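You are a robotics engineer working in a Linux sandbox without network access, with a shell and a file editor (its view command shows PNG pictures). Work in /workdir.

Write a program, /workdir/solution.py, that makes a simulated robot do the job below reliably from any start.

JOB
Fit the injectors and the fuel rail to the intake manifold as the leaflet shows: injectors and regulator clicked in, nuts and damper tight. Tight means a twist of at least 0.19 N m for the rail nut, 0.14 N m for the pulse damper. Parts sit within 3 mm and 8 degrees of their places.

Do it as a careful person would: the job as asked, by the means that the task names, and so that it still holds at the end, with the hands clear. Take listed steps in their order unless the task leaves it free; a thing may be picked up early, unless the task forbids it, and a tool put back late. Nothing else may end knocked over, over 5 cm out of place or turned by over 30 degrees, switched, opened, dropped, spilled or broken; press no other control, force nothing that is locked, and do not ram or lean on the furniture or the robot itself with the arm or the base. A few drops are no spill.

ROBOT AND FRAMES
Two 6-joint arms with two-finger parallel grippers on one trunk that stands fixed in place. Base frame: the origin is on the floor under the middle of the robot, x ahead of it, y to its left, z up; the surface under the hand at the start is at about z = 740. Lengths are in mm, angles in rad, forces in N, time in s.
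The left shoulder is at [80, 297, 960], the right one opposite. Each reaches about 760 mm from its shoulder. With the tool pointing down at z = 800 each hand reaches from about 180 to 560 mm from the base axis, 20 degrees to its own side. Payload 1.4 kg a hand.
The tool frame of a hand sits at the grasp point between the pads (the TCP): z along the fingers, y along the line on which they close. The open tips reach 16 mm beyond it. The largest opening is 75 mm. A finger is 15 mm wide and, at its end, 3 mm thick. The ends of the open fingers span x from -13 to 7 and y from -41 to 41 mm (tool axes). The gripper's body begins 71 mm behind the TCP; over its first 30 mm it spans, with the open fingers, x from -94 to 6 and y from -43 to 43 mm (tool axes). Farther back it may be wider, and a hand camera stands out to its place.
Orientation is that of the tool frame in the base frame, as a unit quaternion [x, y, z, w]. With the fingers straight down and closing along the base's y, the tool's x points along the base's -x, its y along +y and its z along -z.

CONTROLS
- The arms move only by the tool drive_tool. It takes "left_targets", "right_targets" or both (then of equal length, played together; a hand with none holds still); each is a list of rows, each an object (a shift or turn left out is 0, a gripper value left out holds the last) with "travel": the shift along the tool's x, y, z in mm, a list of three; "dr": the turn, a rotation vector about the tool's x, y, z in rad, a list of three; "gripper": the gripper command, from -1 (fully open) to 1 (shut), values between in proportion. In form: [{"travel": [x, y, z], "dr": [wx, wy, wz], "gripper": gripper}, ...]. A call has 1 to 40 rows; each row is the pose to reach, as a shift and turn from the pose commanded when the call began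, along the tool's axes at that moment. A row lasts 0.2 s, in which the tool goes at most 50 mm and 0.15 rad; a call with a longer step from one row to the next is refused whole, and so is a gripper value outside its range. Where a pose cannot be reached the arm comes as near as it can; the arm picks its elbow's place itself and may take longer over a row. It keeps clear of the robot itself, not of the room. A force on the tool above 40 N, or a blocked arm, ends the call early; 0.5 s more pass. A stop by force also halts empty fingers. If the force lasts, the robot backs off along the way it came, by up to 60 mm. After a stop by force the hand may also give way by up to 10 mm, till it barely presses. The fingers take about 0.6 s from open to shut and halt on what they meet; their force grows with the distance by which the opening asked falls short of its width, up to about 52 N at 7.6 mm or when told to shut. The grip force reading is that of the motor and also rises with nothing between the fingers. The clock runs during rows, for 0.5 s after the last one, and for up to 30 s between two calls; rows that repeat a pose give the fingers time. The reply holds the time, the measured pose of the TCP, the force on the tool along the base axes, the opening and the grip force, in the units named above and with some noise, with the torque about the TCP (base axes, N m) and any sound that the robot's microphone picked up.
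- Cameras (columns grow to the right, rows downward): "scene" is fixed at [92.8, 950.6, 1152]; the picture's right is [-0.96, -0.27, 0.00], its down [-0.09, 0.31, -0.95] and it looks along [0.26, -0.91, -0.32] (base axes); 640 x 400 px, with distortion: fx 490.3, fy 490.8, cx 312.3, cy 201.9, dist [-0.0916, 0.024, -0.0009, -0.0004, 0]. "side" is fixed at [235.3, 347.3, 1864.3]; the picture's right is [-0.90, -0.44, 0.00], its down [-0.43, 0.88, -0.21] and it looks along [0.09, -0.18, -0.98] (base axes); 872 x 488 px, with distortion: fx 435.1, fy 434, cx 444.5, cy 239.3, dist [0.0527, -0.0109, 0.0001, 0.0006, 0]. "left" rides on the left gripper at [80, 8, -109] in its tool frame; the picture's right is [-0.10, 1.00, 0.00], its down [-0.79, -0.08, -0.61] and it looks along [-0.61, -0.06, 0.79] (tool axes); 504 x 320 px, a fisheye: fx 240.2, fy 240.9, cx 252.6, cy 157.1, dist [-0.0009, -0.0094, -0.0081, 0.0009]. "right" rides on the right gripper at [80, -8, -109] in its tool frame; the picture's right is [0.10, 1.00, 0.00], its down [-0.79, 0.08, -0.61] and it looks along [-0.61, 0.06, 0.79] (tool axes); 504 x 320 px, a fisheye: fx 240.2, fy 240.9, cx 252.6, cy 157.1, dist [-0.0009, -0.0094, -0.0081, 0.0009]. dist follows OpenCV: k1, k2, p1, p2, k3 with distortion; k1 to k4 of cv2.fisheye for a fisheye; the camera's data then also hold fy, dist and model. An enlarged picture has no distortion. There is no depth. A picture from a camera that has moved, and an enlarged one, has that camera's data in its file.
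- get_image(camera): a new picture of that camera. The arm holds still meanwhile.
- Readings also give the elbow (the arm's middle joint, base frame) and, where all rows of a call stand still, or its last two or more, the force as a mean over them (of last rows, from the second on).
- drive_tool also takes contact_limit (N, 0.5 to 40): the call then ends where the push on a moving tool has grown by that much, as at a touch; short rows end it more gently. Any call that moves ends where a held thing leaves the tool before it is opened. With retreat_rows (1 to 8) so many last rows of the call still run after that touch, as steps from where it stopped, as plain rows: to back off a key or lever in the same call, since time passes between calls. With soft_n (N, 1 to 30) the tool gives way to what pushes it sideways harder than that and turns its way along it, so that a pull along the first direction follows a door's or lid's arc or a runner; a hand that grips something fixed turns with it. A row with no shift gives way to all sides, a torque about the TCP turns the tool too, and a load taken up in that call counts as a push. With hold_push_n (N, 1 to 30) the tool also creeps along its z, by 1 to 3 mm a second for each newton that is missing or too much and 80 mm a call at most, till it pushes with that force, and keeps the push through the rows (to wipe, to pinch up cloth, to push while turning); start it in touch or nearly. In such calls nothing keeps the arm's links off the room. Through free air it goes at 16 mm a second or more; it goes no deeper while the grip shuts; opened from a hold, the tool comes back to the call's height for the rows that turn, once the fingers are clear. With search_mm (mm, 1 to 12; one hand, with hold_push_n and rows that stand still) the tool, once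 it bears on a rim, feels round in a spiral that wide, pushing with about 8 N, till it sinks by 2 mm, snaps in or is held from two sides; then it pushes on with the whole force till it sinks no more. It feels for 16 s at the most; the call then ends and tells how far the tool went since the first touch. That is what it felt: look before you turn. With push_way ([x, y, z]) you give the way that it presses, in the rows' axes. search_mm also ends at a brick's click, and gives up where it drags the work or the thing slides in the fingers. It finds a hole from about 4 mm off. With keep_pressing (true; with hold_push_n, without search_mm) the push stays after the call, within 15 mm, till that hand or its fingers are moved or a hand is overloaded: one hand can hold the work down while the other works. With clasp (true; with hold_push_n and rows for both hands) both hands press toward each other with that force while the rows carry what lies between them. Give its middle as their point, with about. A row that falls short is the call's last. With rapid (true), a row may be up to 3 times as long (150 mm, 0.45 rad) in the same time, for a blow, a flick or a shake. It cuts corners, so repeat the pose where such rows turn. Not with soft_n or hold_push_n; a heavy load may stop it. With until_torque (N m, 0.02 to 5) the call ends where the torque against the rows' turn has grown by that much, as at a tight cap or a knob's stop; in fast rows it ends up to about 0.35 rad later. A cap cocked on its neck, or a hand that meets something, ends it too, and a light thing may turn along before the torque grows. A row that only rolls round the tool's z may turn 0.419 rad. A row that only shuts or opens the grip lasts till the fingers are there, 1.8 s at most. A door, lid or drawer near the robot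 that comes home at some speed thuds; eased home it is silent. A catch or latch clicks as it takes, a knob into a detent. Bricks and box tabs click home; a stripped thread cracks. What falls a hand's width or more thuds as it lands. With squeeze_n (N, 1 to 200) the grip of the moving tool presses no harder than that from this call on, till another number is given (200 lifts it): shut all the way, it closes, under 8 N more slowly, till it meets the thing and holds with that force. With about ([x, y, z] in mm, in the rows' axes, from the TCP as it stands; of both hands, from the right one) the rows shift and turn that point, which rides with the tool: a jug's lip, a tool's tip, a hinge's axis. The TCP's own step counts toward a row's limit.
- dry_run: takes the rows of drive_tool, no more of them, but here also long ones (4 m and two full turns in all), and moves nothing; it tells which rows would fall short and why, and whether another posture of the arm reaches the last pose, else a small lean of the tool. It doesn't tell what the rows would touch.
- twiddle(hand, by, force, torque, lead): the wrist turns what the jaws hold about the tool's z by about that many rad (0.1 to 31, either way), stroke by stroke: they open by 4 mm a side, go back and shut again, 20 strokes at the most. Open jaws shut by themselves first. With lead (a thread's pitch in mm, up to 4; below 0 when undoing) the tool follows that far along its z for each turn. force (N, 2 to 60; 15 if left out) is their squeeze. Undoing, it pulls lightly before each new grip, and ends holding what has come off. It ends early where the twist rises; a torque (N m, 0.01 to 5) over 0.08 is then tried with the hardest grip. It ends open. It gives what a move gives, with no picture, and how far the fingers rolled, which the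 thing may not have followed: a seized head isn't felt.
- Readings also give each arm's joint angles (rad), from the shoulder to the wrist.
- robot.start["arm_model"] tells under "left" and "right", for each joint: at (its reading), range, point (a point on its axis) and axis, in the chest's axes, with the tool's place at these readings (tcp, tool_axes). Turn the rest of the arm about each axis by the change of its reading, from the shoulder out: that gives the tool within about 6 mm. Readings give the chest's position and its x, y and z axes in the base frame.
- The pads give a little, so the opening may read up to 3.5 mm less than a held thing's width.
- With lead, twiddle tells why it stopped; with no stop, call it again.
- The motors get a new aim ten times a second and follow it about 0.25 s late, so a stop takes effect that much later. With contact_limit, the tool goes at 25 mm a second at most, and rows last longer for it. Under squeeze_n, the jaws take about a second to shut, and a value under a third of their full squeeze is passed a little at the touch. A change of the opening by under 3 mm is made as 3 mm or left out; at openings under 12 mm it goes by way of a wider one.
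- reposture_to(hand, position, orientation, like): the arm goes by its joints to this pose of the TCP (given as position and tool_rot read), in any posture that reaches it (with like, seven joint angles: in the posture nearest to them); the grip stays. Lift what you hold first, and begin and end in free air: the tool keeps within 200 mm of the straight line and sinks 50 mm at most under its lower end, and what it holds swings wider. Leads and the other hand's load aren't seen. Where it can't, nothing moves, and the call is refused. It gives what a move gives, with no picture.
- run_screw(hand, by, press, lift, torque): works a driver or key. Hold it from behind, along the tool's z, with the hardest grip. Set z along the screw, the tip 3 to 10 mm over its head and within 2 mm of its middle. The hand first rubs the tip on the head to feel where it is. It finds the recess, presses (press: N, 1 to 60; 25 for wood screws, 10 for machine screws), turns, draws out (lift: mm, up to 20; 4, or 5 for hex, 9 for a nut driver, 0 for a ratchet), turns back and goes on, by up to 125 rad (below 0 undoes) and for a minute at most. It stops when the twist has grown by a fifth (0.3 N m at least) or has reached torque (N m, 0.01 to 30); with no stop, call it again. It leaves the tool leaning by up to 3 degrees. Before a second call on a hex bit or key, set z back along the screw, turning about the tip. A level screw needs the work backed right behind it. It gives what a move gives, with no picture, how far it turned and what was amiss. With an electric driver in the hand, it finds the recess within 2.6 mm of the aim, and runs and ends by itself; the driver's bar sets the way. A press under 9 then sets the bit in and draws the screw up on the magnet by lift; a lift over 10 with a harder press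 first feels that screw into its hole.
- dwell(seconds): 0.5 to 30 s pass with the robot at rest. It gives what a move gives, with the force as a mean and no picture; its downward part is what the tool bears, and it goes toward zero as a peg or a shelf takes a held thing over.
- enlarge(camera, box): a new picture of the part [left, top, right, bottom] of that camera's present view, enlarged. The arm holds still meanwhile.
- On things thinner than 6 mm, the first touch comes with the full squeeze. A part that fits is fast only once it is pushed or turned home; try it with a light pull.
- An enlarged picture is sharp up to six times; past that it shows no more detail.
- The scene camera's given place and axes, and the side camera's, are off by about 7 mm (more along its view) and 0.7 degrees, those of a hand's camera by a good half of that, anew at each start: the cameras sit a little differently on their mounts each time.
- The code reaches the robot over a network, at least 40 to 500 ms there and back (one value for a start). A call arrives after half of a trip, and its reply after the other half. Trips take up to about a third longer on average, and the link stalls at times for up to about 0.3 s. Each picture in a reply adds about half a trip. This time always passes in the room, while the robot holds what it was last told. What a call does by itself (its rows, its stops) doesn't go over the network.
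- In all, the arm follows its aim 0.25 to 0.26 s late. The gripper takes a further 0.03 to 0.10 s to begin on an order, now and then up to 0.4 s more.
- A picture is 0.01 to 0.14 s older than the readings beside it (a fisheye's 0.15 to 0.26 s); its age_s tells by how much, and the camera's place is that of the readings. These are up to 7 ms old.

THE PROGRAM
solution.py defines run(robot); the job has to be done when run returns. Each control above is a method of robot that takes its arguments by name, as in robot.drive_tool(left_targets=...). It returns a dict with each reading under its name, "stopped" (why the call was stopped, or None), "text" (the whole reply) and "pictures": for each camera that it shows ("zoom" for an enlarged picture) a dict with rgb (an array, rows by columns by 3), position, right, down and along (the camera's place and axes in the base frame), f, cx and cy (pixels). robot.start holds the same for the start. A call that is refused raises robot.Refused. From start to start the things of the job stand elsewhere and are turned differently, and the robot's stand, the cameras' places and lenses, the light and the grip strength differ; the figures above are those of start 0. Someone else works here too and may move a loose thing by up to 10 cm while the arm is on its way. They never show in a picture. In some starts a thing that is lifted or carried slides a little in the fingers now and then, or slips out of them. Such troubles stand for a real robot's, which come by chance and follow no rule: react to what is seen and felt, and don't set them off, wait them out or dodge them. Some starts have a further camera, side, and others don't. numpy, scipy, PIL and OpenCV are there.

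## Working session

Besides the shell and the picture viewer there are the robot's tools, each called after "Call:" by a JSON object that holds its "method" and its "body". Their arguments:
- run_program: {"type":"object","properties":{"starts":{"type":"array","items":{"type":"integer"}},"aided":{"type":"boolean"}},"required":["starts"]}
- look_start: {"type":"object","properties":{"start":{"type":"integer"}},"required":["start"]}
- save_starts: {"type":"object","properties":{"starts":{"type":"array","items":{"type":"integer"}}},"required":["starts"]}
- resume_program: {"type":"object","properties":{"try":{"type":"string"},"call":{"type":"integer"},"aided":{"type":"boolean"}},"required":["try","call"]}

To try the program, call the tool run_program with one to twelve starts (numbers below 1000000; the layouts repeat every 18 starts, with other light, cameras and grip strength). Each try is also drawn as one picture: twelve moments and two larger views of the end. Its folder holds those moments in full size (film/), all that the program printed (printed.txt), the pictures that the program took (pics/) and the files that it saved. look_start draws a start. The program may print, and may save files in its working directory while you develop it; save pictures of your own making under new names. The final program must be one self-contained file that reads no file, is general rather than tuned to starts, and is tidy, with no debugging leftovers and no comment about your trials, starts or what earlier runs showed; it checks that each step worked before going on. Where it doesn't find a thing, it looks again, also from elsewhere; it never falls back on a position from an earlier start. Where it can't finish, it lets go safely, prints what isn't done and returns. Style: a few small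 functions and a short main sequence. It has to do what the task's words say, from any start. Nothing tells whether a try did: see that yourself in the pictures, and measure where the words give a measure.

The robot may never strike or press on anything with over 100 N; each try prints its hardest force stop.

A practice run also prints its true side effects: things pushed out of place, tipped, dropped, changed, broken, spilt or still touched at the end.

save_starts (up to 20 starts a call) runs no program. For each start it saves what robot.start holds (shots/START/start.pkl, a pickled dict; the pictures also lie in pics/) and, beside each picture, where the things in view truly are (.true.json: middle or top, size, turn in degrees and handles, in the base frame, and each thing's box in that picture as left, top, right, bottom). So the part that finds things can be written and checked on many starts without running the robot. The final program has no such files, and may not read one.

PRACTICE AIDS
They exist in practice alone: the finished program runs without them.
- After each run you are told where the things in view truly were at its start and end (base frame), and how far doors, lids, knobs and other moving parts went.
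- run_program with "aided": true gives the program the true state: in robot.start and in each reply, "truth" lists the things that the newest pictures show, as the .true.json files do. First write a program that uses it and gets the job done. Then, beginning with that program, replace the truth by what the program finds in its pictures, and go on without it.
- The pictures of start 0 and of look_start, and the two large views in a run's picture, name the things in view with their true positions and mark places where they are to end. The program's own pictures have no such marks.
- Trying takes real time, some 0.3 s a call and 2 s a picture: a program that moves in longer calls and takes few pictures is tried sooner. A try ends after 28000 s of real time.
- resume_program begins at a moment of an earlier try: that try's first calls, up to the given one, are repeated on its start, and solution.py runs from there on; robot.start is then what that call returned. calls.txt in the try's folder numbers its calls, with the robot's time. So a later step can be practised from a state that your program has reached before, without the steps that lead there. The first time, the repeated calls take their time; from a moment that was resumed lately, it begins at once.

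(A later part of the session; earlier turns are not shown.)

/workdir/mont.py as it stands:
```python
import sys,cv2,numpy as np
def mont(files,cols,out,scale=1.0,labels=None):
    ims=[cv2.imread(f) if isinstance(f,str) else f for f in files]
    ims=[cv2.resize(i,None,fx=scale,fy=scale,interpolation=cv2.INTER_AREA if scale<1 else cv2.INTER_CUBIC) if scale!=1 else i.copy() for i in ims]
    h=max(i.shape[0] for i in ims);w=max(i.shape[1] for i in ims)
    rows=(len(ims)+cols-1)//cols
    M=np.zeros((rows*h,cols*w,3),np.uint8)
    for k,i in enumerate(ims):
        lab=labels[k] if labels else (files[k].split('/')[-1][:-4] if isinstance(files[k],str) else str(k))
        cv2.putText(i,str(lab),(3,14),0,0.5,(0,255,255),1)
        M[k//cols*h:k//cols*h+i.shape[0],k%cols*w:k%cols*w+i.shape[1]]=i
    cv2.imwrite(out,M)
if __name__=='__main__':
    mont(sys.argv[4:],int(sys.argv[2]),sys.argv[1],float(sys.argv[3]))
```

View /tmp/a.png

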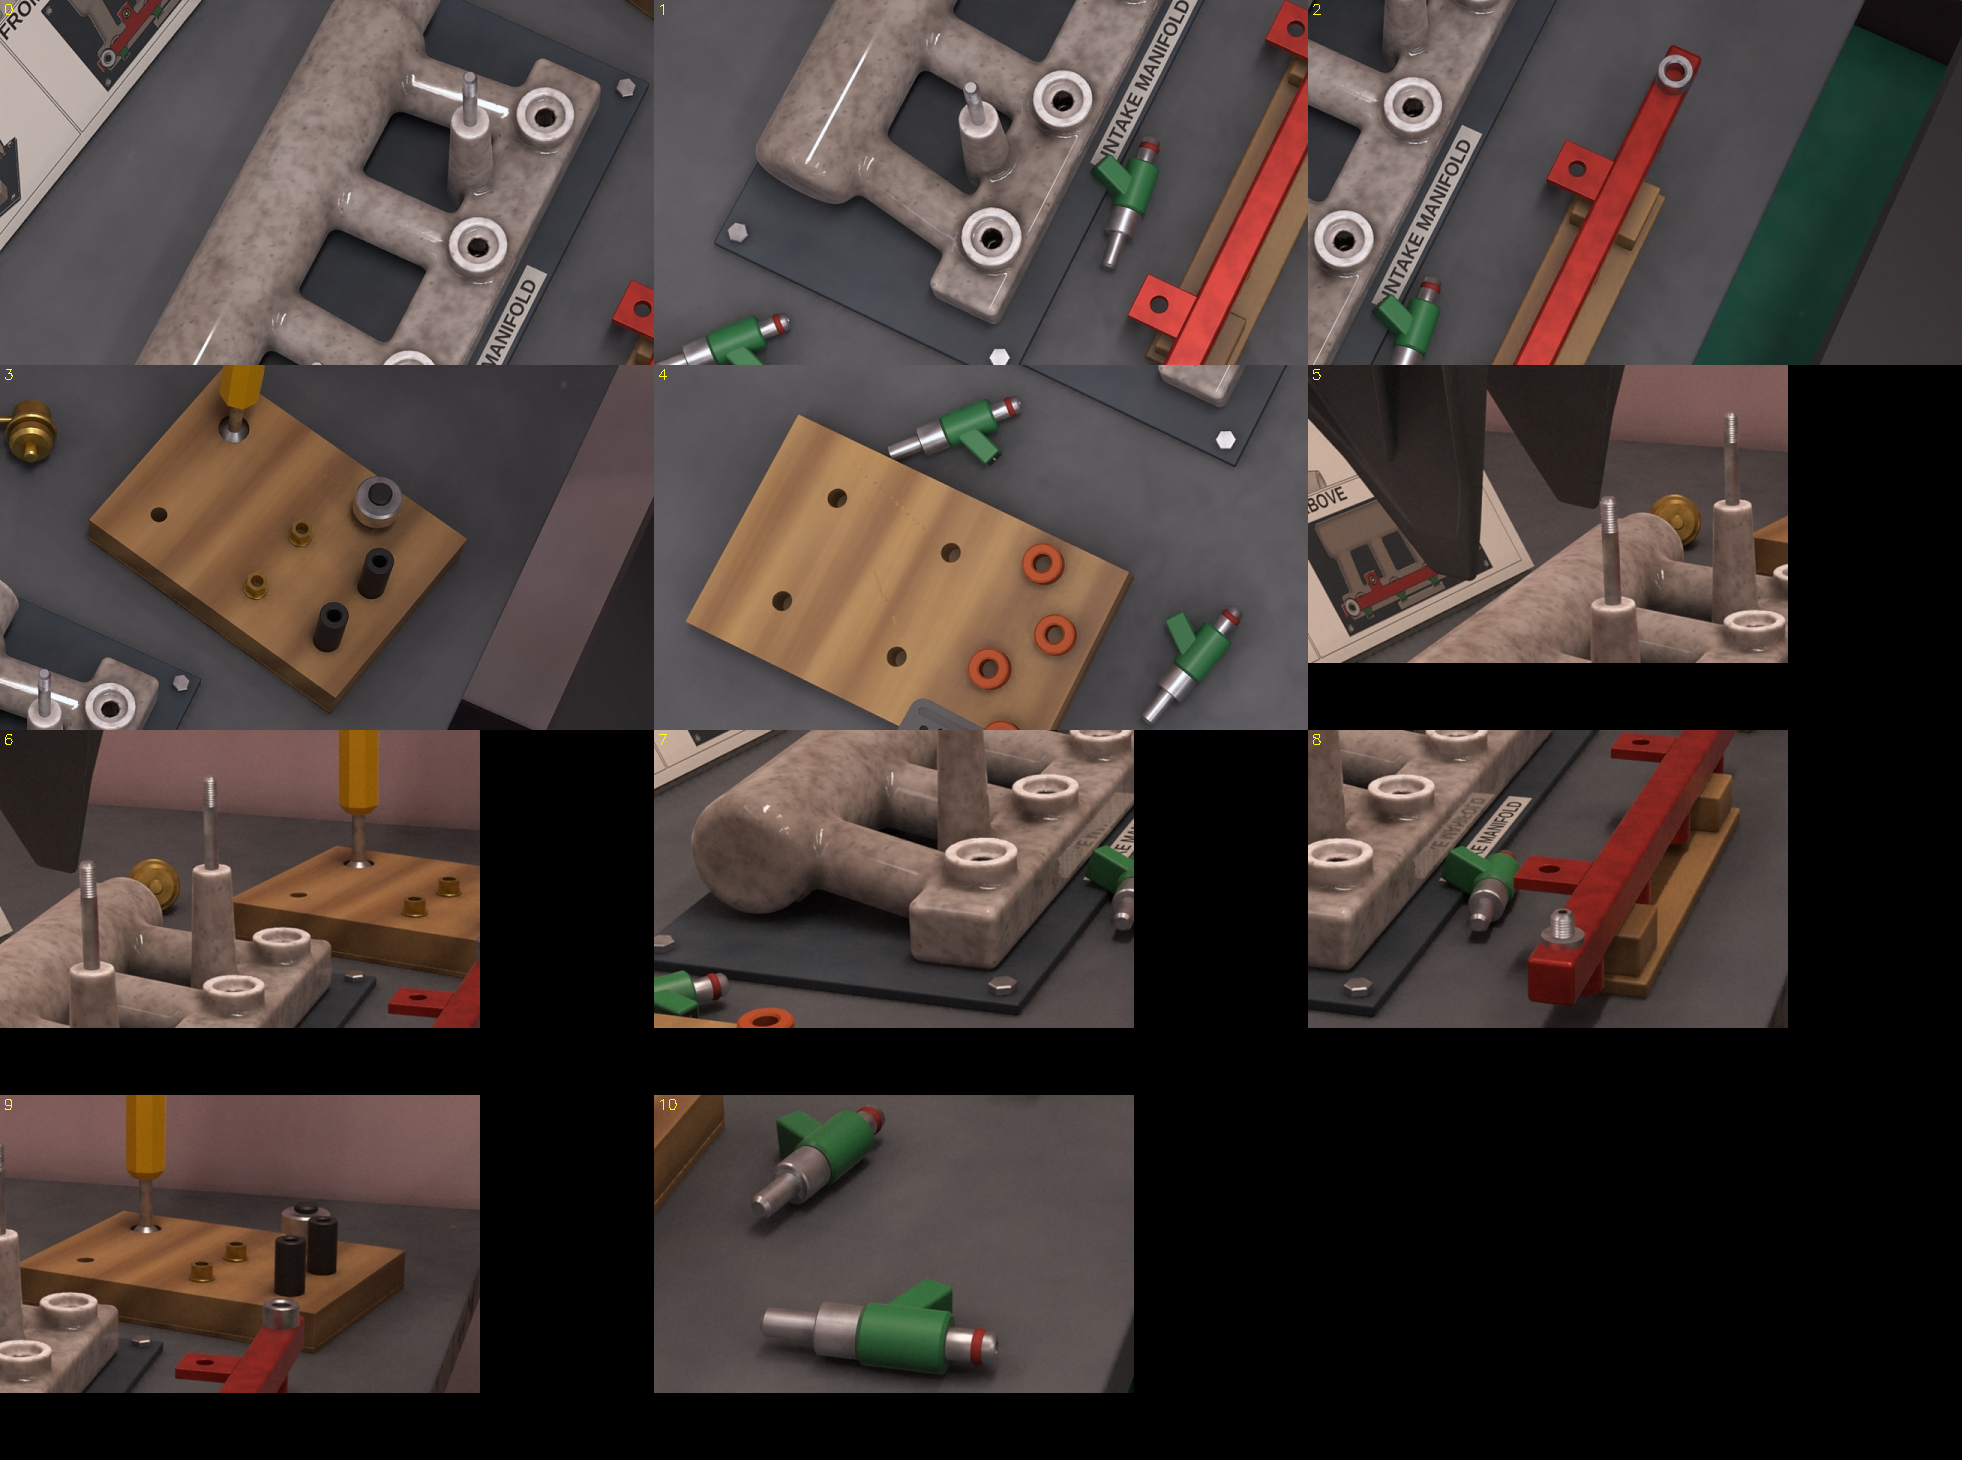

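View /tmp/b.png

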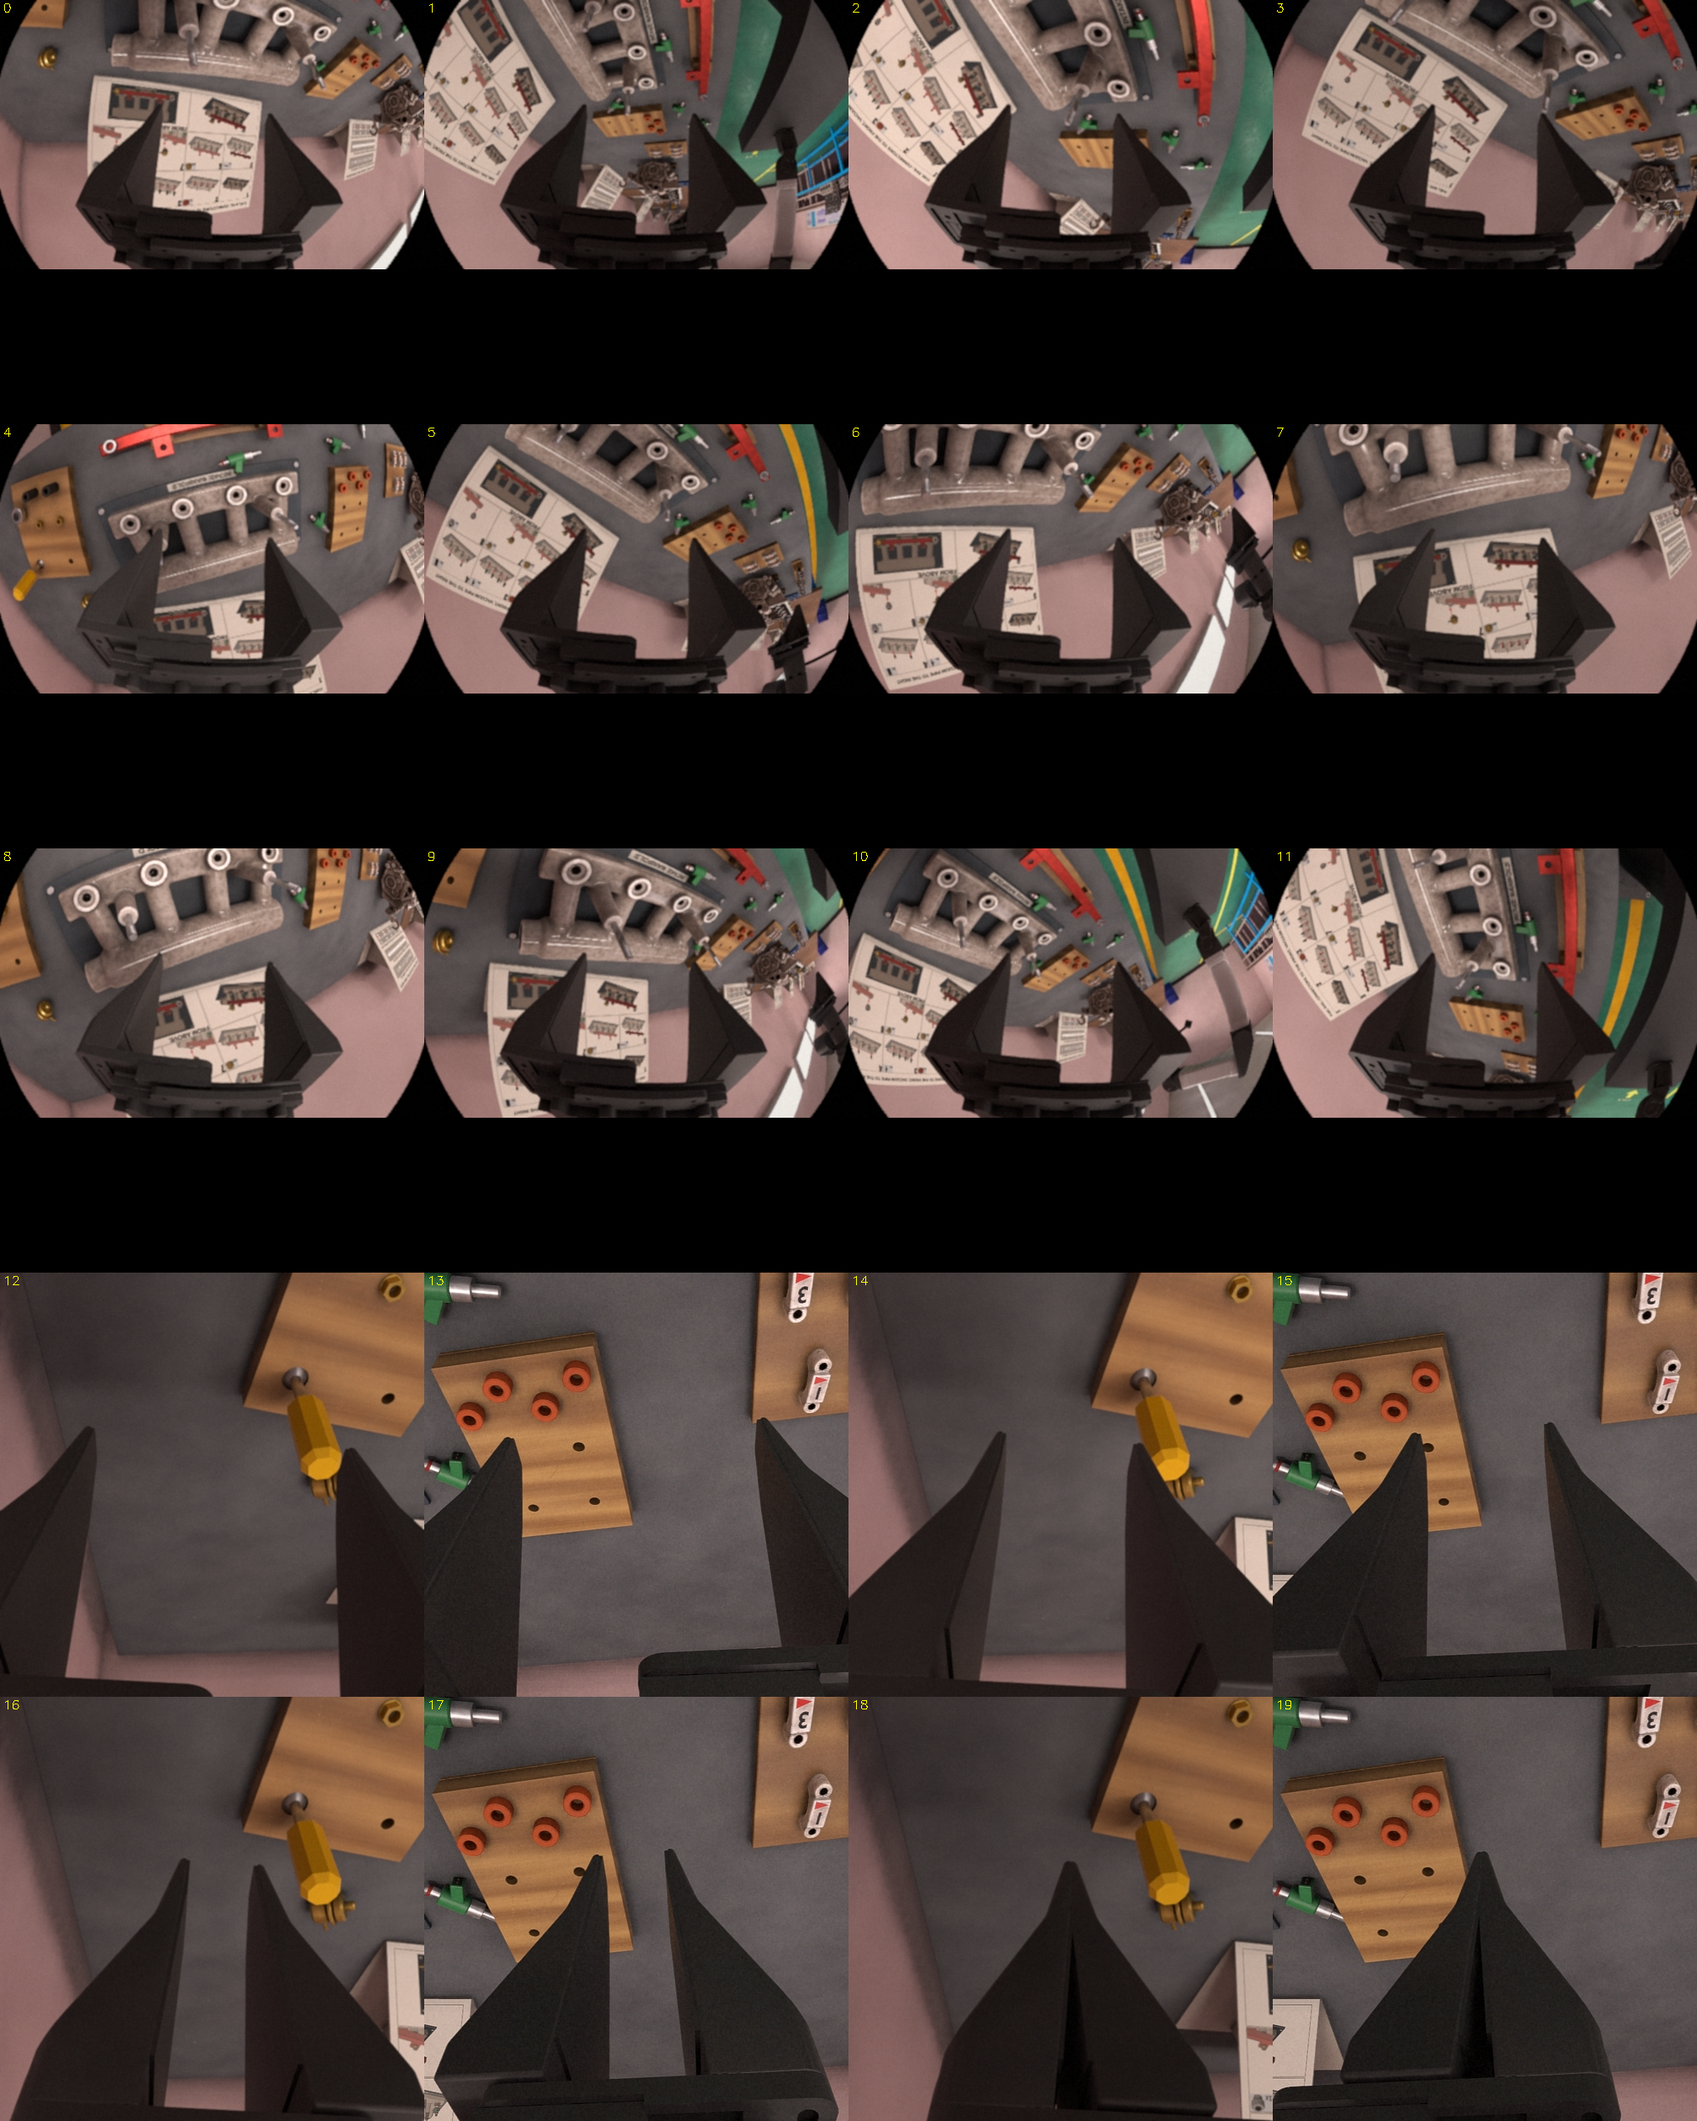

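```bash
mkdir -p /workdir/src /workdir/dev; cd /workdir; cat > src/a_geometry.py <<'E'
"""Fits seals, injectors, spacers, fuel rail, nuts, regulator and damper to the intake manifold.

Lengths are in mm, angles in rad, and poses are 4 x 4 matrices in the base frame.
"""
import itertools

import cv2
import numpy as np
from scipy import ndimage
from scipy.spatial.transform import Rotation

# ---------------------------------------------------------------- geometry

X, Y, Z = np.eye(3)
norm = np.linalg.norm


def unit(v):
    v = np.asarray(v, float)
    return v / np.maximum(norm(v, axis=-1, keepdims=True), 1e-9)


def turn(vector):
    return cv2.Rodrigues(np.asarray(vector, float))[0]


def turn_vector(rot):
    return Rotation.from_matrix(rot[:3, :3]).as_rotvec()


def pose(place=(0, 0, 0), rot=np.eye(3)):
    out = np.eye(4)
    out[:3, :3], out[:3, 3] = rot, place
    return out


def upright(place, yaw=0.0):
    return pose(place, turn(Z * yaw))


def inverse(t):
    return pose(-t[:3, :3].T @ t[:3, 3], t[:3, :3].T)


def apply(t, points):
    return np.asarray(points, float) @ t[:3, :3].T + t[:3, 3]


def shifted(t, shift):
    return pose(t[:3, 3] + shift, t[:3, :3])


def turned(t, vector, point):
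    """The pose t, turned about a point of the frame that it is given in."""
    rot = turn(vector)
    return pose(point + rot @ (t[:3, 3] - point), rot @ t[:3, :3])


def nudged(t, step):
    """The pose t, shifted and turned along its own axes."""
    return t @ pose(step[:3], turn(step[3:]))


def difference(a, b):
    """The shift and turn along a's axes that lead to b."""
    d = inverse(a) @ b
    return np.r_[d[:3, 3], turn_vector(d)]


def frame(place, z_axis, x_hint):
    z_axis = unit(z_axis)
    x_axis = unit(x_hint - z_axis * (z_axis @ x_hint))
    return pose(place, np.c_[x_axis, np.cross(z_axis, x_axis), z_axis])


def angle(a, b):
    return float(np.arccos(np.clip(unit(a) @ unit(b), -1, 1)))


def wrap(a, period=2 * np.pi):
    return (a + period / 2) % period - period / 2


def yaw_of(t):
    return float(np.arctan2(t[1, 0], t[0, 0]))


def spaced(length, step):
    count = max(1, int(length / step))
    return (np.arange(count) + 0.5) / count


class Tube:
    """A cylinder or cone along the z of its own frame, with an optional bore."""

    def __init__(self, z0, z1, r0, r1=None, bore=0.0, at=np.eye(4), colour=None, edges="01s"):
        self.z0, self.z1, self.r0, self.r1 = z0, z1, r0, r0 if r1 is None else r1
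        self.bore, self.at, self.back, self.colour, self.edges = bore, at, inverse(at), colour, edges
        self.middle = apply(at, Z * (z0 + z1) / 2)
        self.reach = np.hypot((z1 - z0) / 2, max(self.r0, self.r1))

    def distance(self, points):
        p = apply(self.back, points)
        r, z = np.hypot(p[..., 0], p[..., 1]), p[..., 2]
        side = r - self.r0 - (self.r1 - self.r0) * np.clip((z - self.z0) / (self.z1 - self.z0), 0, 1)
        if self.bore:
            side = np.maximum(side, self.bore - r)
        end = np.maximum(self.z0 - z, z - self.z1)
        return np.minimum(np.maximum(side, end), 0) + np.hypot(np.maximum(side, 0), np.maximum(end, 0))

    def outline(self, eye, step):
        """Points and tangents of the rims (edges 0 and 1) and of the sides as the eye sees them (s)."""
        points, tangents = [np.zeros((0, 3))], [np.zeros((0, 3))]
        for key, z, outer in (("0", self.z0, self.r0), ("1", self.z1, self.r1)):
            for r in (outer, self.bore):
                if r and key in self.edges:
                    a = 2 * np.pi * spaced(max(2 * np.pi * round(r), 12 * step), step)
                    points.append(np.c_[r * np.cos(a), r * np.sin(a), np.full(len(a), z)])
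                    tangents.append(np.c_[-np.sin(a), np.cos(a), 0 * a])
        e = apply(self.back, eye)
        level = self.r0 + (self.r1 - self.r0) * (e[2] - self.z0) / (self.z1 - self.z0)
        if "s" in self.edges and abs(level) < np.hypot(e[0], e[1]):
            for sign in (-1, 1):
                a = np.arctan2(e[1], e[0]) + sign * np.arccos(level / np.hypot(e[0], e[1]))
                out = np.array([np.cos(a), np.sin(a), 0])
                p, q = out * self.r0 + Z * self.z0, out * self.r1 + Z * self.z1
                s = spaced(round(self.z1 - self.z0), step)[:, None]
                points.append(p + s * (q - p))
                tangents.append(unit(q - p) + 0 * s)
        return apply(self.at, np.vstack(points)), np.vstack(tangents) @ self.at[:3, :3].T


class Box:
    """A box between two corners in its own frame."""

    def __init__(self, low, high, at=np.eye(4), colour=None, edges="xyz"):
        self.half = (np.array(high, float) - low) / 2
        self.at = at @ pose(low + self.half)
        self.back, self.colour, self.edges = inverse(self.at), colour, edges
        self.middle, self.reach = self.at[:3, 3], norm(self.half)

    def distance(self, points):
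        d = np.abs(apply(self.back, points)) - self.half
        return np.minimum(d.max(-1), 0) + norm(np.maximum(d, 0), axis=-1)

    def outline(self, eye, step):
        """Points and tangents of the edges along the named axes."""
        points, tangents = [np.zeros((0, 3))], [np.zeros((0, 3))]
        for k in ["xyz".index(key) for key in self.edges]:
            s = 2 * spaced(round(2 * self.half[k]), step) - 1
            for a, b in itertools.product((-1, 1), repeat=2):
                points.append(np.roll(np.c_[s, a + 0 * s, b + 0 * s], k, axis=1) * self.half)
                tangents.append(np.tile(np.eye(3)[k], (len(s), 1)))
        return apply(self.at, np.vstack(points)), np.vstack(tangents) @ self.at[:3, :3].T


def distance_to(shape, points):
    return np.min([solid.distance(points) for solid in shape], axis=0)


def hidden(shape, points, eye):
    """Which of the points (given like the eye in the shape's frame) the shape hides."""
    out = np.zeros(len(points), bool)
    rays, length = unit(eye - points), norm(eye - points, axis=1)
    for solid in shape:
        along = ((solid.middle - points) * rays).sum(1)
        miss = norm(points + along[:, None] * rays - solid.middle, axis=1)
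        live = np.flatnonzero(~out & (miss < solid.reach) & (along > -solid.reach))
        gone = np.maximum(along[live] - solid.reach, 0.8)
        while len(live):
            d = solid.distance(points[live] + gone[:, None] * rays[live])
            out[live[d < -0.15]] = True
            gone = gone + np.maximum(d, 0.7 + 0.03 * np.minimum(gone, 50))
            keep = (d >= -0.15) & (gone < np.minimum(along[live] + solid.reach, length[live]))
            live, gone = live[keep], gone[keep]
    return out
E
cat > src/c_view.py <<'E'


# ---------------------------------------------------------------- pictures

class View:
    """A picture with its lens and the camera's pose (x right, y down, z along the view)."""

    def __init__(self, picture):
        self.rgb = np.ascontiguousarray(picture["rgb"])
        self.model = picture.get("model", "pinhole")
        self.dist = np.asarray(picture.get("dist", np.zeros(5)), float)
        self.focal = np.array([picture["f"], picture.get("fy", picture["f"])], float)
        self.centre = np.array([picture["cx"], picture["cy"]], float)
        self.size = np.array(self.rgb.shape[1::-1])
        self.given = frame(picture["position"], picture["along"], np.asarray(picture["right"], float))
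        self.at = self.given
        self.smooth = cv2.GaussianBlur(np.log(self.rgb.astype(np.float32) + 12), (0, 0), 0.8)

    def pixels(self, local):
        """Where points given in the camera's frame show."""
        k, flat, z = self.dist, local[..., :2], local[..., 2:]
        r = np.maximum(norm(flat, axis=-1, keepdims=True), 1e-9)
        if self.model == "fisheye":
            a = np.minimum(np.arctan2(r, z), 1.45)
            return flat / r * a * np.polyval([k[3], k[2], k[1], k[0], 1], a * a) * self.focal + self.centre
        flat = flat / np.maximum(z, 0.2 * r)
        r2 = np.minimum((flat ** 2).sum(-1, keepdims=True), 2.0)
        skew = 2 * flat * (flat @ k[[3, 2]])[..., None] + r2 * k[[3, 2]]
        return (flat * (1 + k[0] * r2 + k[1] * r2 ** 2) + skew) * self.focal + self.centre

    def project(self, points):
        return self.pixels(apply(inverse(self.at), points))

    def rays(self, pixels):
        flat = (np.asarray(pixels, float).reshape(-1, 1, 2) - self.centre) / self.focal
        if self.model == "fisheye":
            flat = cv2.fisheye.undistortPoints(flat, np.eye(3), self.dist)
        else:
            flat = cv2.undistortPoints(flat, np.eye(3), self.dist)
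        return unit(np.c_[flat[:, 0], np.ones(len(flat))]) @ self.at[:3, :3].T

    def on_level(self, pixels, z):
        rays = self.rays(pixels)
        return self.at[:3, 3] + rays * ((z - self.at[2, 3]) / np.minimum(rays[:, 2:], -1e-3))

    def inside(self, pixels, margin=0):
        ok = ((pixels >= margin) & (pixels <= self.size - 1 - margin)).all(-1)
        if self.model == "fisheye":
            ok &= norm(pixels - self.centre, axis=-1) < 0.485 * self.size[0] - margin
        return ok


def sample(image, pixels):
    p = pixels.astype(np.float32)
    return cv2.remap(image, p[..., 0], p[..., 1], cv2.INTER_LINEAR, borderMode=cv2.BORDER_REPLICATE)


class Outline:
    """The visible edges of a shape in a view, each with the picture's edges that lie near it."""

    def __init__(self, view, shape, local, screens, span, step):
        eye = inverse(local)[:3, 3]
        parts = [solid.outline(eye, step) for solid in shape]
        points, tangents = (np.vstack([part[i] for part in parts]) for i in (0, 1))
        self.index = np.flatnonzero(view.inside(view.pixels(apply(local, points)), 3))
        self.index = self.index[~hidden(shape, points[self.index], eye)]
        for screen, screen_local in screens:
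            back = inverse(screen_local)
            self.index = self.index[~hidden(screen, apply(back @ local, points[self.index]), back[:3, 3])]
        self.view, self.points = view, points[self.index]
        self.origin = view.pixels(apply(local, self.points))
        along = unit(view.pixels(apply(local, self.points + 0.1 * tangents[self.index])) - self.origin)
        self.normal = along[:, ::-1] * [1, -1]
        self.offset, self.strength = np.zeros((2, len(self.points), 4))
        if len(self.points):
            self.search(along, int(span) + 2)

    def search(self, along, span):
        steps = np.arange(-span, span + 1)
        line = self.origin[:, None] + steps[None, :, None] * self.normal[:, None]
        profile = sum(sample(self.view.smooth, line + k * along[:, None]) for k in (-1.5, 0, 1.5)) / 3
        slope = norm(profile[:, 2:] - profile[:, :-2], axis=-1) * self.view.inside(line[:, 1:-1], 1)
        before, here, after = slope[:, :-2], slope[:, 1:-1], slope[:, 2:]
        peaks = np.where((here > before) & (here >= after), here, 0)
        exact = steps[2:-2] + 0.5 * (before - after) / np.minimum(before - 2 * here + after, -1e-6)
        best = np.argsort(-peaks, axis=1)[:, :4]
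        peaks = np.take_along_axis(peaks, best, 1)
        self.offset = np.take_along_axis(exact, best, 1) * (peaks > 0)
        self.strength = peaks ** 2 / (peaks ** 2 + 0.15 ** 2) * np.sqrt(peaks / (peaks[:, :1] + 1e-6))

    def moved(self, local):
        return ((self.view.pixels(apply(local, self.points)) - self.origin) * self.normal).sum(1)

    def pull(self, moved, sigma):
        """Each point's way to the picture's edge, and how sure that is."""
        gap = self.offset - moved[:, None]
        weight = self.strength * np.exp(-0.5 * (gap / sigma) ** 2)
        total = weight.sum(1)
        return (weight * gap).sum(1) / (total + 1e-9), total / (total + 0.15)
E
cat > dev/lib.py <<'E'
import glob,pickle,sys,os,json
sys.path.insert(0,'/workdir')
from mont import mont
for f in sorted(glob.glob('/workdir/src/*.py')): exec(compile(open(f).read(),f,'exec'))
np.set_printoptions(suppress=True,precision=2,linewidth=170)
def draw(view,items,im=None,k=1,col=(0,255,255),step=1.0,screens=()):
    if im is None: im=cv2.resize(view.rgb[...,::-1],None,fx=k,fy=k,interpolation=cv2.INTER_CUBIC) if k!=1 else view.rgb[...,::-1].copy()
    for shape,T in items:
        o=Outline(view,shape,inverse(view.at)@T,[(s,inverse(view.at)@t) for s,t in screens],3,step)
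        for p in (o.origin+.5)*k-.5:
            x,y=int(round(p[0])),int(round(p[1]))
            if 0<=y<im.shape[0] and 0<=x<im.shape[1]: im[y,x]=col
    return im
def tri(obs):
    A=np.zeros((3,3));b=np.zeros(3)
    for v,p in obs:
        r=v.rays([p])[0];M=np.eye(3)-np.outer(r,r);A+=M;b+=M@v.at[:3,3]
    x=np.linalg.solve(A,b)
    return x,[round(float(norm(v.project(x)-p)),1) for v,p in obs]
E
cat > dev/m1.py <<'E'
from lib import *
from scipy.optimize import least_squares
s,L=pickle.load(open('/workdir/runs/004_start0/log.pkl','rb'))
V=[View(l['pic']) for l in L[:11]]
def o(x,y):
    i=int(y//365)*3+int(x//654); return i,np.array([x%654,y%365])/.75
pts=dict(p0=[(545,116),(282,937),(111,705)],p1=[(478,244),(234,986),(1413,104)],p2=[(1063,100),(1045,787),(1344,239)],p3=[(991,237),(981,853)],s0=[(470,76),(209,777)],s1=[(971,87),(87,861)],
 b0=[(469,124),(212,870)],b1=[(977,117),(92,969)],bolt0=[(626,88),(354,976)],bolt1=[(999,357),(1003,985),(1226,440)],bolt2=[(738,232),(663,941)],c1=[(1235,463),(1018,1006)],
 ear0=[(1577,169),(1640,742),(205,1363)],ear1=[(1159,304),(1550,869)],sock=[(1675,70),(282,1306)],hole=[(159,514),(86,1260)],drv=[(234,429),(146,1227)],
 n0=[(257,582),(202,1265)],n1=[(302,529),(236,1246)],sp0=[(334,612),(289,1240)],sp1=[(379,558),(322,1220)],dm=[(380,494),(306,1208)],seal=[(1043,562),(765,1018)],bc=[(466,539),(404,1250)],bc2=[(335,699),(312,1319)])
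known=dict(n0=[377,-261,776],n1=[366,-310,776],sp0=[319,-248,800],sp1=[308,-297,800],dm=[328,-346,796],seal=[452,295,779])
extra=[((989,666),[452,359,779]),((1055,633),[428,327,779])]
def setc(x):
    for i,v in enumerate(V): v.at=nudged(v.given,x[:6] if i<5 else x[6:])
def res(x):
    setc(x);r=[]
    for k,ps in pts.items():
        ob=[(V[o(*p)[0]],o(*p)[1]) for p in ps];P=tri(ob)[0]
        for v,p in ob:r+=list((v.project(P)-p)/2)
        if k in known:r+=list((P-known[k])/.5)
    return np.r_[r,x/np.tile([5,5,7,.01,.01,.01],2)]
x=least_squares(res,np.zeros(12),x_scale=np.tile([5,5,7,.01,.01,.01],2),loss='soft_l1').x;setc(x);print(x)
for k,ps in pts.items(): print(k,*tri([(V[o(*p)[0]],o(*p)[1]) for p in ps]))
for n,p,z in (('seals',(989,666),779),('seals',(1055,633),779),('h',(837,498),766),('h',(782,601),766),('h',(951,552),766),('h',(896,657),766),('bc',(799,415),766),('bc',(686,621),766),('bc',(1130,572),766),('fc',(89,521),766),('pl',(716,243),744),('pl',(648,82),744),('blk',(600,85),778),('blk',(541,59),778),('blk',(996,318),778),('blk',(931,284),778)):
    i,q=o(*p);print(n,V[i].on_level([q],z))
np.save('/tmp/cam0.npy',x)
E
cd dev; python3 m1.py
```

```text
[ 0.33  3.95 -3.68  0.    0.01  0.01 -0.52  2.05 -2.39 -0.01  0.01  0.  ]
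p0 [ 424.39 -131.37  787.92] [2.3, 0.1, 2.0]
p1 [424.79 -43.94 787.38] [0.1, 0.1, 0.1]
p2 [424.5   44.87 787.56] [1.1, 1.1, 0.8]
p3 [424.87 132.65 787.07] [0.0, 0.0]
s0 [451.13 -87.98 889.75] [0.9, 0.9]
s1 [450.84  88.41 890.37] [0.8, 0.8]
b0 [450.24 -85.57 838.35] [0.4, 0.4]
b1 [451.7   87.38 837.27] [0.9, 1.0]
bolt0 [ 395.69 -184.65  749.41] [0.5, 0.5]
bolt1 [396.1  184.96 748.52] [1.0, 0.9, 0.5]
bolt2 [561.6  184.86 749.47] [0.6, 0.7]
c1 [385.73 194.21 744.14] [0.5, 0.6]
ear0 [325.2  -48.87 788.51] [0.2, 0.8, 1.0]
ear1 [325.44 126.55 788.06] [0.6, 0.7]
sock [ 299.2  -122.05  799.11] [1.1, 1.1]
hole [ 459.18 -283.08  766.66] [0.2, 0.2]
drv [ 440.04 -363.08  768.55] [0.2, 0.2]
n0 [ 376.82 -260.62  776.37] [0.1, 0.1]
n1 [ 365.9  -309.93  775.77] [0.1, 0.1]
sp0 [ 319.76 -249.8   799.99] [0.4, 0.4]
sp1 [ 308.47 -297.9   800.61] [0.4, 0.4]
dm [ 327.23 -344.63  794.86] [0.1, 0.1]
seal [451.95 295.02 779.  ] [1.1, 1.6]
bc [ 263.46 -356.69  767.86] [0.1, 0.1]
bc2 [ 296.95 -212.81  762.97] [1.5, 1.7]
seals [[451.44 358.13 779.  ]]
seals [[427.43 326.57 779.  ]]
h [[574.91 312.52 766.  ]]
h [[574.25 376.52 766.  ]]
h [[502.92 311.56 766.  ]]
h [[502.53 376.19 766.  ]]
bc [[617.34 280.2  766.  ]]
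bc [[616.58 409.33 766.  ]]
bc [[407.94 278.03 766.  ]]
fc [[ 500.08 -257.77  766.  ]]
pl [[571.64 195.3  744.  ]]
pl [[ 386.1  -196.55  744.  ]]
blk [[ 405.64 -166.12  778.  ]]
blk [[ 443.34 -165.92  778.  ]]
blk [[403.44 170.52 778.  ]]
blk [[444.15 169.01 778.  ]]
```

```bash
cd /workdir; cat > dev/dimfit.py <<'E'
from lib import *
def dimfit(place,x,prior,sched,step=2.0,verbose=True):
    """place(x)-> list of (view, shape, local, screens)"""
    x0=x.copy()
    for span,sig in sched:
        items=place(x);O=[Outline(v,sh,l,sc,span,step) for v,sh,l,sc in items]
        def moved(x):
            out=[]
            for o,n,(v,sh,l,sc) in zip(O,N,place(x)):
                eye=inverse(l)[:3,3];P=np.vstack([s.outline(eye,step)[0] for s in sh])
                if len(P)!=n: out.append(np.zeros(len(o.points)));continue
                out.append(((v.pixels(apply(l,P[o.index]))-o.origin)*o.normal).sum(1))
            return np.concatenate(out)
        N=[sum(len(s.outline(inverse(l)[:3,3],step)[0]) for s in sh) for v,sh,l,sc in items]
        Jm=np.array([moved(x+np.eye(len(x))[i]*prior[i]*1e-3)/(1e-3) for i in range(len(x))]).T
        d=np.zeros(len(x));cut=np.cumsum([len(o.points) for o in O])[:-1]
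        for sg in np.geomspace(max(span/2,sig),sig,12):
            pr=[o.pull(m,sg) for o,m in zip(O,np.split(Jm@d,cut))]
            g=np.concatenate([p[0] for p in pr]);w0=np.concatenate([p[1] for p in pr]);w=w0/sg**2*.5
            Hs=Jm.T@(Jm*w[:,None])+np.eye(len(x))
            d+=np.linalg.solve(Hs,Jm.T@(w*g)-(d+(x-x0)/prior))
        x=x+d*prior
        if verbose:print('span',span,'n',len(g),'w',round(w0.mean(),2),'rms',round(np.sqrt((w0*g*g).sum()/w0.sum()),2))
    return x,np.sqrt(np.diag(np.linalg.inv(Hs)))*prior
class D(dict):
    __getattr__=dict.__getitem__
E
cat > dev/m2.py <<'E'
from dimfit import *
s,L=pickle.load(open('/workdir/runs/004_start0/log.pkl','rb'))
V=[View(l['pic']) for l in L[:11]]
cam=np.load('/tmp/cam0.npy')
ALONGY=pose(rot=turn(-X*np.pi/2))
def manifold(d):
    s=[Box([d.px0,-d.py,0],[d.px1,d.py,d.pz],edges='xy'),Box([d.bx0,-d.by,d.pz],[d.bx1,d.by,d.bz],edges='')]
    for y in (-1.5,-.5,.5,1.5):
        at=pose([0,y*88,0]);s+=[Tube(d.floor,d.top,d.ro,bore=d.ri,at=at,edges='1'),Tube(d.floor-10,d.floor,d.ro,bore=d.rh,at=at,edges='1')]
    for y in (-88,88):
        at=pose([d.sx,y,0]);s+=[Tube(45,d.boss,d.rb0,d.rb1,at=at,edges='1s'),Tube(d.boss,d.tip,d.rs,at=at,edges='1s')]
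    for x in (d.bolt0,d.bolt1):
        for y in (-d.bolty,d.bolty): s.append(Tube(d.pz,d.boltz,d.boltr,at=pose([x,y,0]),edges='1'))
    s.append(Tube(d.ply0,d.ply1,d.plr,at=pose([d.plx,0,d.plz])@ALONGY,edges='s'))
    s.append(Box([d.lx0,-d.ly,d.pz],[d.lx1,d.ly,d.pz+.3],edges='xy'))
    return s
def rail(d):
    s=[Box([-d.rw,-d.rl,d.r0],[d.rw,d.rl2,d.r1])]
    for y in (-88,88): s+=[Box([d.rw,y-d.ew,d.e0],[d.ex,y+d.ew,d.e1]),Tube(d.e0,d.e1,d.eh,at=pose([d.sx,y,0]),edges='1')]
    for y in (-1.5,-.5,.5,1.5): s.append(Tube(0,d.r0,d.cr,at=pose([0,y*88,0]),edges='0s'))
    s+=[Tube(d.r1,d.sz,d.sr,bore=d.sb,at=pose([0,-d.sy,0]),edges='1s'),Tube(d.r1,d.nz0,d.nr0,at=pose([0,d.ny,0]),edges='1s'),Tube(d.nz0,d.nz1,d.nr1,at=pose([0,d.ny,0]),edges='1s')]
    return s
def inj(d):
    return [Tube(0,d.i1,d.ir0),Tube(d.i1,d.i2,d.ir1),Tube(d.i2,d.i3,d.ir2),Tube(d.i3,d.i4,d.ir3),Tube(d.io0,d.io1,d.iro),Box([-d.cw,-d.ct,0],[d.cw,d.ct,d.cl],at=pose([0,0,d.cz],turn(-Y*d.ca)))]
d0=D(px0=-39,px1=147,py=195,pz=4,bx0=-20,bx1=20,by=168,bz=38,floor=39,top=47.5,ro=15.5,ri=11.3,rh=5.5,sx=26,boss=98,rb0=12,rb1=9.5,tip=150,rs=3.8,bolt0=-29,bolt1=137,bolty=185,boltz=9,boltr=6,ply0=-160,ply1=160,plr=30,plx=115,plz=40,lx0=-37,lx1=-23,ly=58,
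 rw=10,rl=180,rl2=180,r0=14,r1=34,ew=13,e0=29,e1=34,ex=39,eh=4.6,cr=9.5,sz=45,sr=9,sb=5.5,sy=162,ny=166,nz0=38,nr0=9,nz1=47,nr1=4.8,
 i1=18,i2=34,i3=64,i4=80,ir0=5,ir1=8.5,ir2=10,ir3=5.5,io0=72,io1=76,iro=6,cw=6,ct=7,cl=30,cz=42,ca=.8)
keys=list(d0)
def lying(c,nozzle,conn):
    T=frame(c,-np.array(nozzle,float),-np.array(conn,float));return T@pose([0,0,-40])
def o(x,y):
    i=int(y//365)*3+int(x//654); return i,np.array([x%654,y%365])/.75
for i,v in enumerate(V): v.at=nudged(v.given,cam[:6] if i<5 else cam[6:])
def injpose(tip,top,con):
    a,b,c=[V[o(*p)[0]].on_level([o(*p)[1]],749)[0] for p in (tip,top,con)]
    print(norm(a-b));return frame(a,b-a,a-c)
P0=[pose([424.6,.4,740]),pose([299.3,39,754]),injpose((890,453),(1021,403),(992,458)),injpose((1148,720),(1237,608),(1175,618))]
def place(x):
    d=D(zip(keys,x[36:]));sh=[manifold(d),rail(d),inj(d),inj(d)];out=[]
    P=[nudged(p,x[12+6*i:18+6*i]) for i,p in enumerate(P0)]
    for i,v in enumerate(V):
        v.at=nudged(v.given,x[:6] if i<5 else x[6:12])
        for k in {0:[0],1:[0,1],2:[1,0],4:[2,3],5:[0],6:[0],7:[0],8:[1],9:[1],10:[3]}.get(i,[]): out.append((v,sh[k],inverse(v.at)@P[k],[]))
    return out
if __name__=='__main__':
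    x=np.r_[cam,np.zeros(24),list(d0.values())]
    pr=np.r_[np.tile([1,1,2,.001,.001,.002],2),[1,1,.1,1e-4,1e-4,.003],[1,1,.3,.003,.003,.003],np.tile([2,2,2,.03,.03,.1],2),[.05 if k=='ca' else 2 for k in keys]]
    x,sd=dimfit(place,x,pr,[(10,3),(8,2),(5,1.2),(4,1)])
    print(x[:36].reshape(-1,6));print(', '.join(f'{k}={v:.1f}({s:.1f})' for k,v,s in zip(keys,x[36:],sd[36:])), x[36+keys.index('ca')])
    ims={}
    for v,sh,l,_ in place(x): ims[id(v)]=draw(v,[(sh,v.at@l)],ims.get(id(v)),step=.7)
    ims=list(ims.values())
    mont([ims[i] for i in (1,2,3,5,6,7,8,9)],2,'/tmp/a.png')
E
cd dev; time python3 m2.py
```

```text
79.50308364185327
79.21185225251908
span 10 n 8032 w 0.83 rms 0.98
span 8 n 7522 w 0.81 rms 0.64
span 5 n 8005 w 0.77 rms 0.59
span 4 n 7929 w 0.75 rms 0.56
[[ 0.67  3.31 -4.48  0.    0.01  0.  ]
 [-0.41  2.42 -0.18 -0.01  0.01  0.  ]
 [-0.27  0.58  0.03 -0.    0.   -0.  ]
 [ 0.18  0.07 -0.19 -0.   -0.01 -0.  ]
 [-0.68 -1.14 -0.68  0.02 -0.   -0.04]
 [-0.37  0.14 -0.91  0.01  0.03 -0.04]]
px0=-39.7(0.0), px1=147.9(0.2), py=196.0(0.1), pz=5.1(0.1), bx0=-20.0(2.0), bx1=20.0(2.0), by=168.0(2.0), bz=38.0(2.0), floor=37.6(0.1), top=47.0(0.1), ro=16.5(0.0), ri=11.5(0.0), rh=4.9(0.1), sx=26.1(0.0), boss=96.8(0.1), rb0=12.5(0.1), rb1=10.5(0.0), tip=147.0(0.1), rs=3.8(0.0), bolt0=-29.1(0.1), bolt1=136.9(0.2), bolty=185.1(0.1), boltz=9.6(0.1), boltr=5.5(0.1), ply0=-160.0(2.0), ply1=160.0(2.0), plr=30.1(0.0), plx=112.1(0.1), plz=37.6(0.2), lx0=-39.5(0.1), lx1=-23.7(0.1), ly=60.4(0.1), rw=9.8(0.0), rl=179.6(0.2), rl2=179.4(0.4), r0=14.8(0.2), r1=32.1(0.2), ew=12.8(0.1), e0=27.7(0.2), e1=33.0(0.2), ex=38.9(0.1), eh=4.7(0.1), cr=9.5(0.1), sz=44.9(0.2), sr=9.8(0.1), sb=5.4(0.2), sy=159.8(0.2), ny=161.9(0.5), nz0=37.7(0.3), nr0=8.9(0.1), nz1=45.5(0.3), nr1=2.9(0.1),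 i1=19.2(0.2), i2=33.4(0.2), i3=62.1(0.2), i4=77.7(0.2), ir0=3.1(0.1), ir1=8.5(2.0), ir2=9.9(0.1), ir3=1.7(0.1), io0=71.3(0.2), io1=74.7(0.2), iro=5.1(0.1), cw=6.4(0.1), ct=6.3(0.5), cl=28.5(0.3), cz=40.6(0.4), ca=0.8(0.0) 0.8296017366159296
real	0m11.227s
user	0m11.411s
sys	0m0.160s
```

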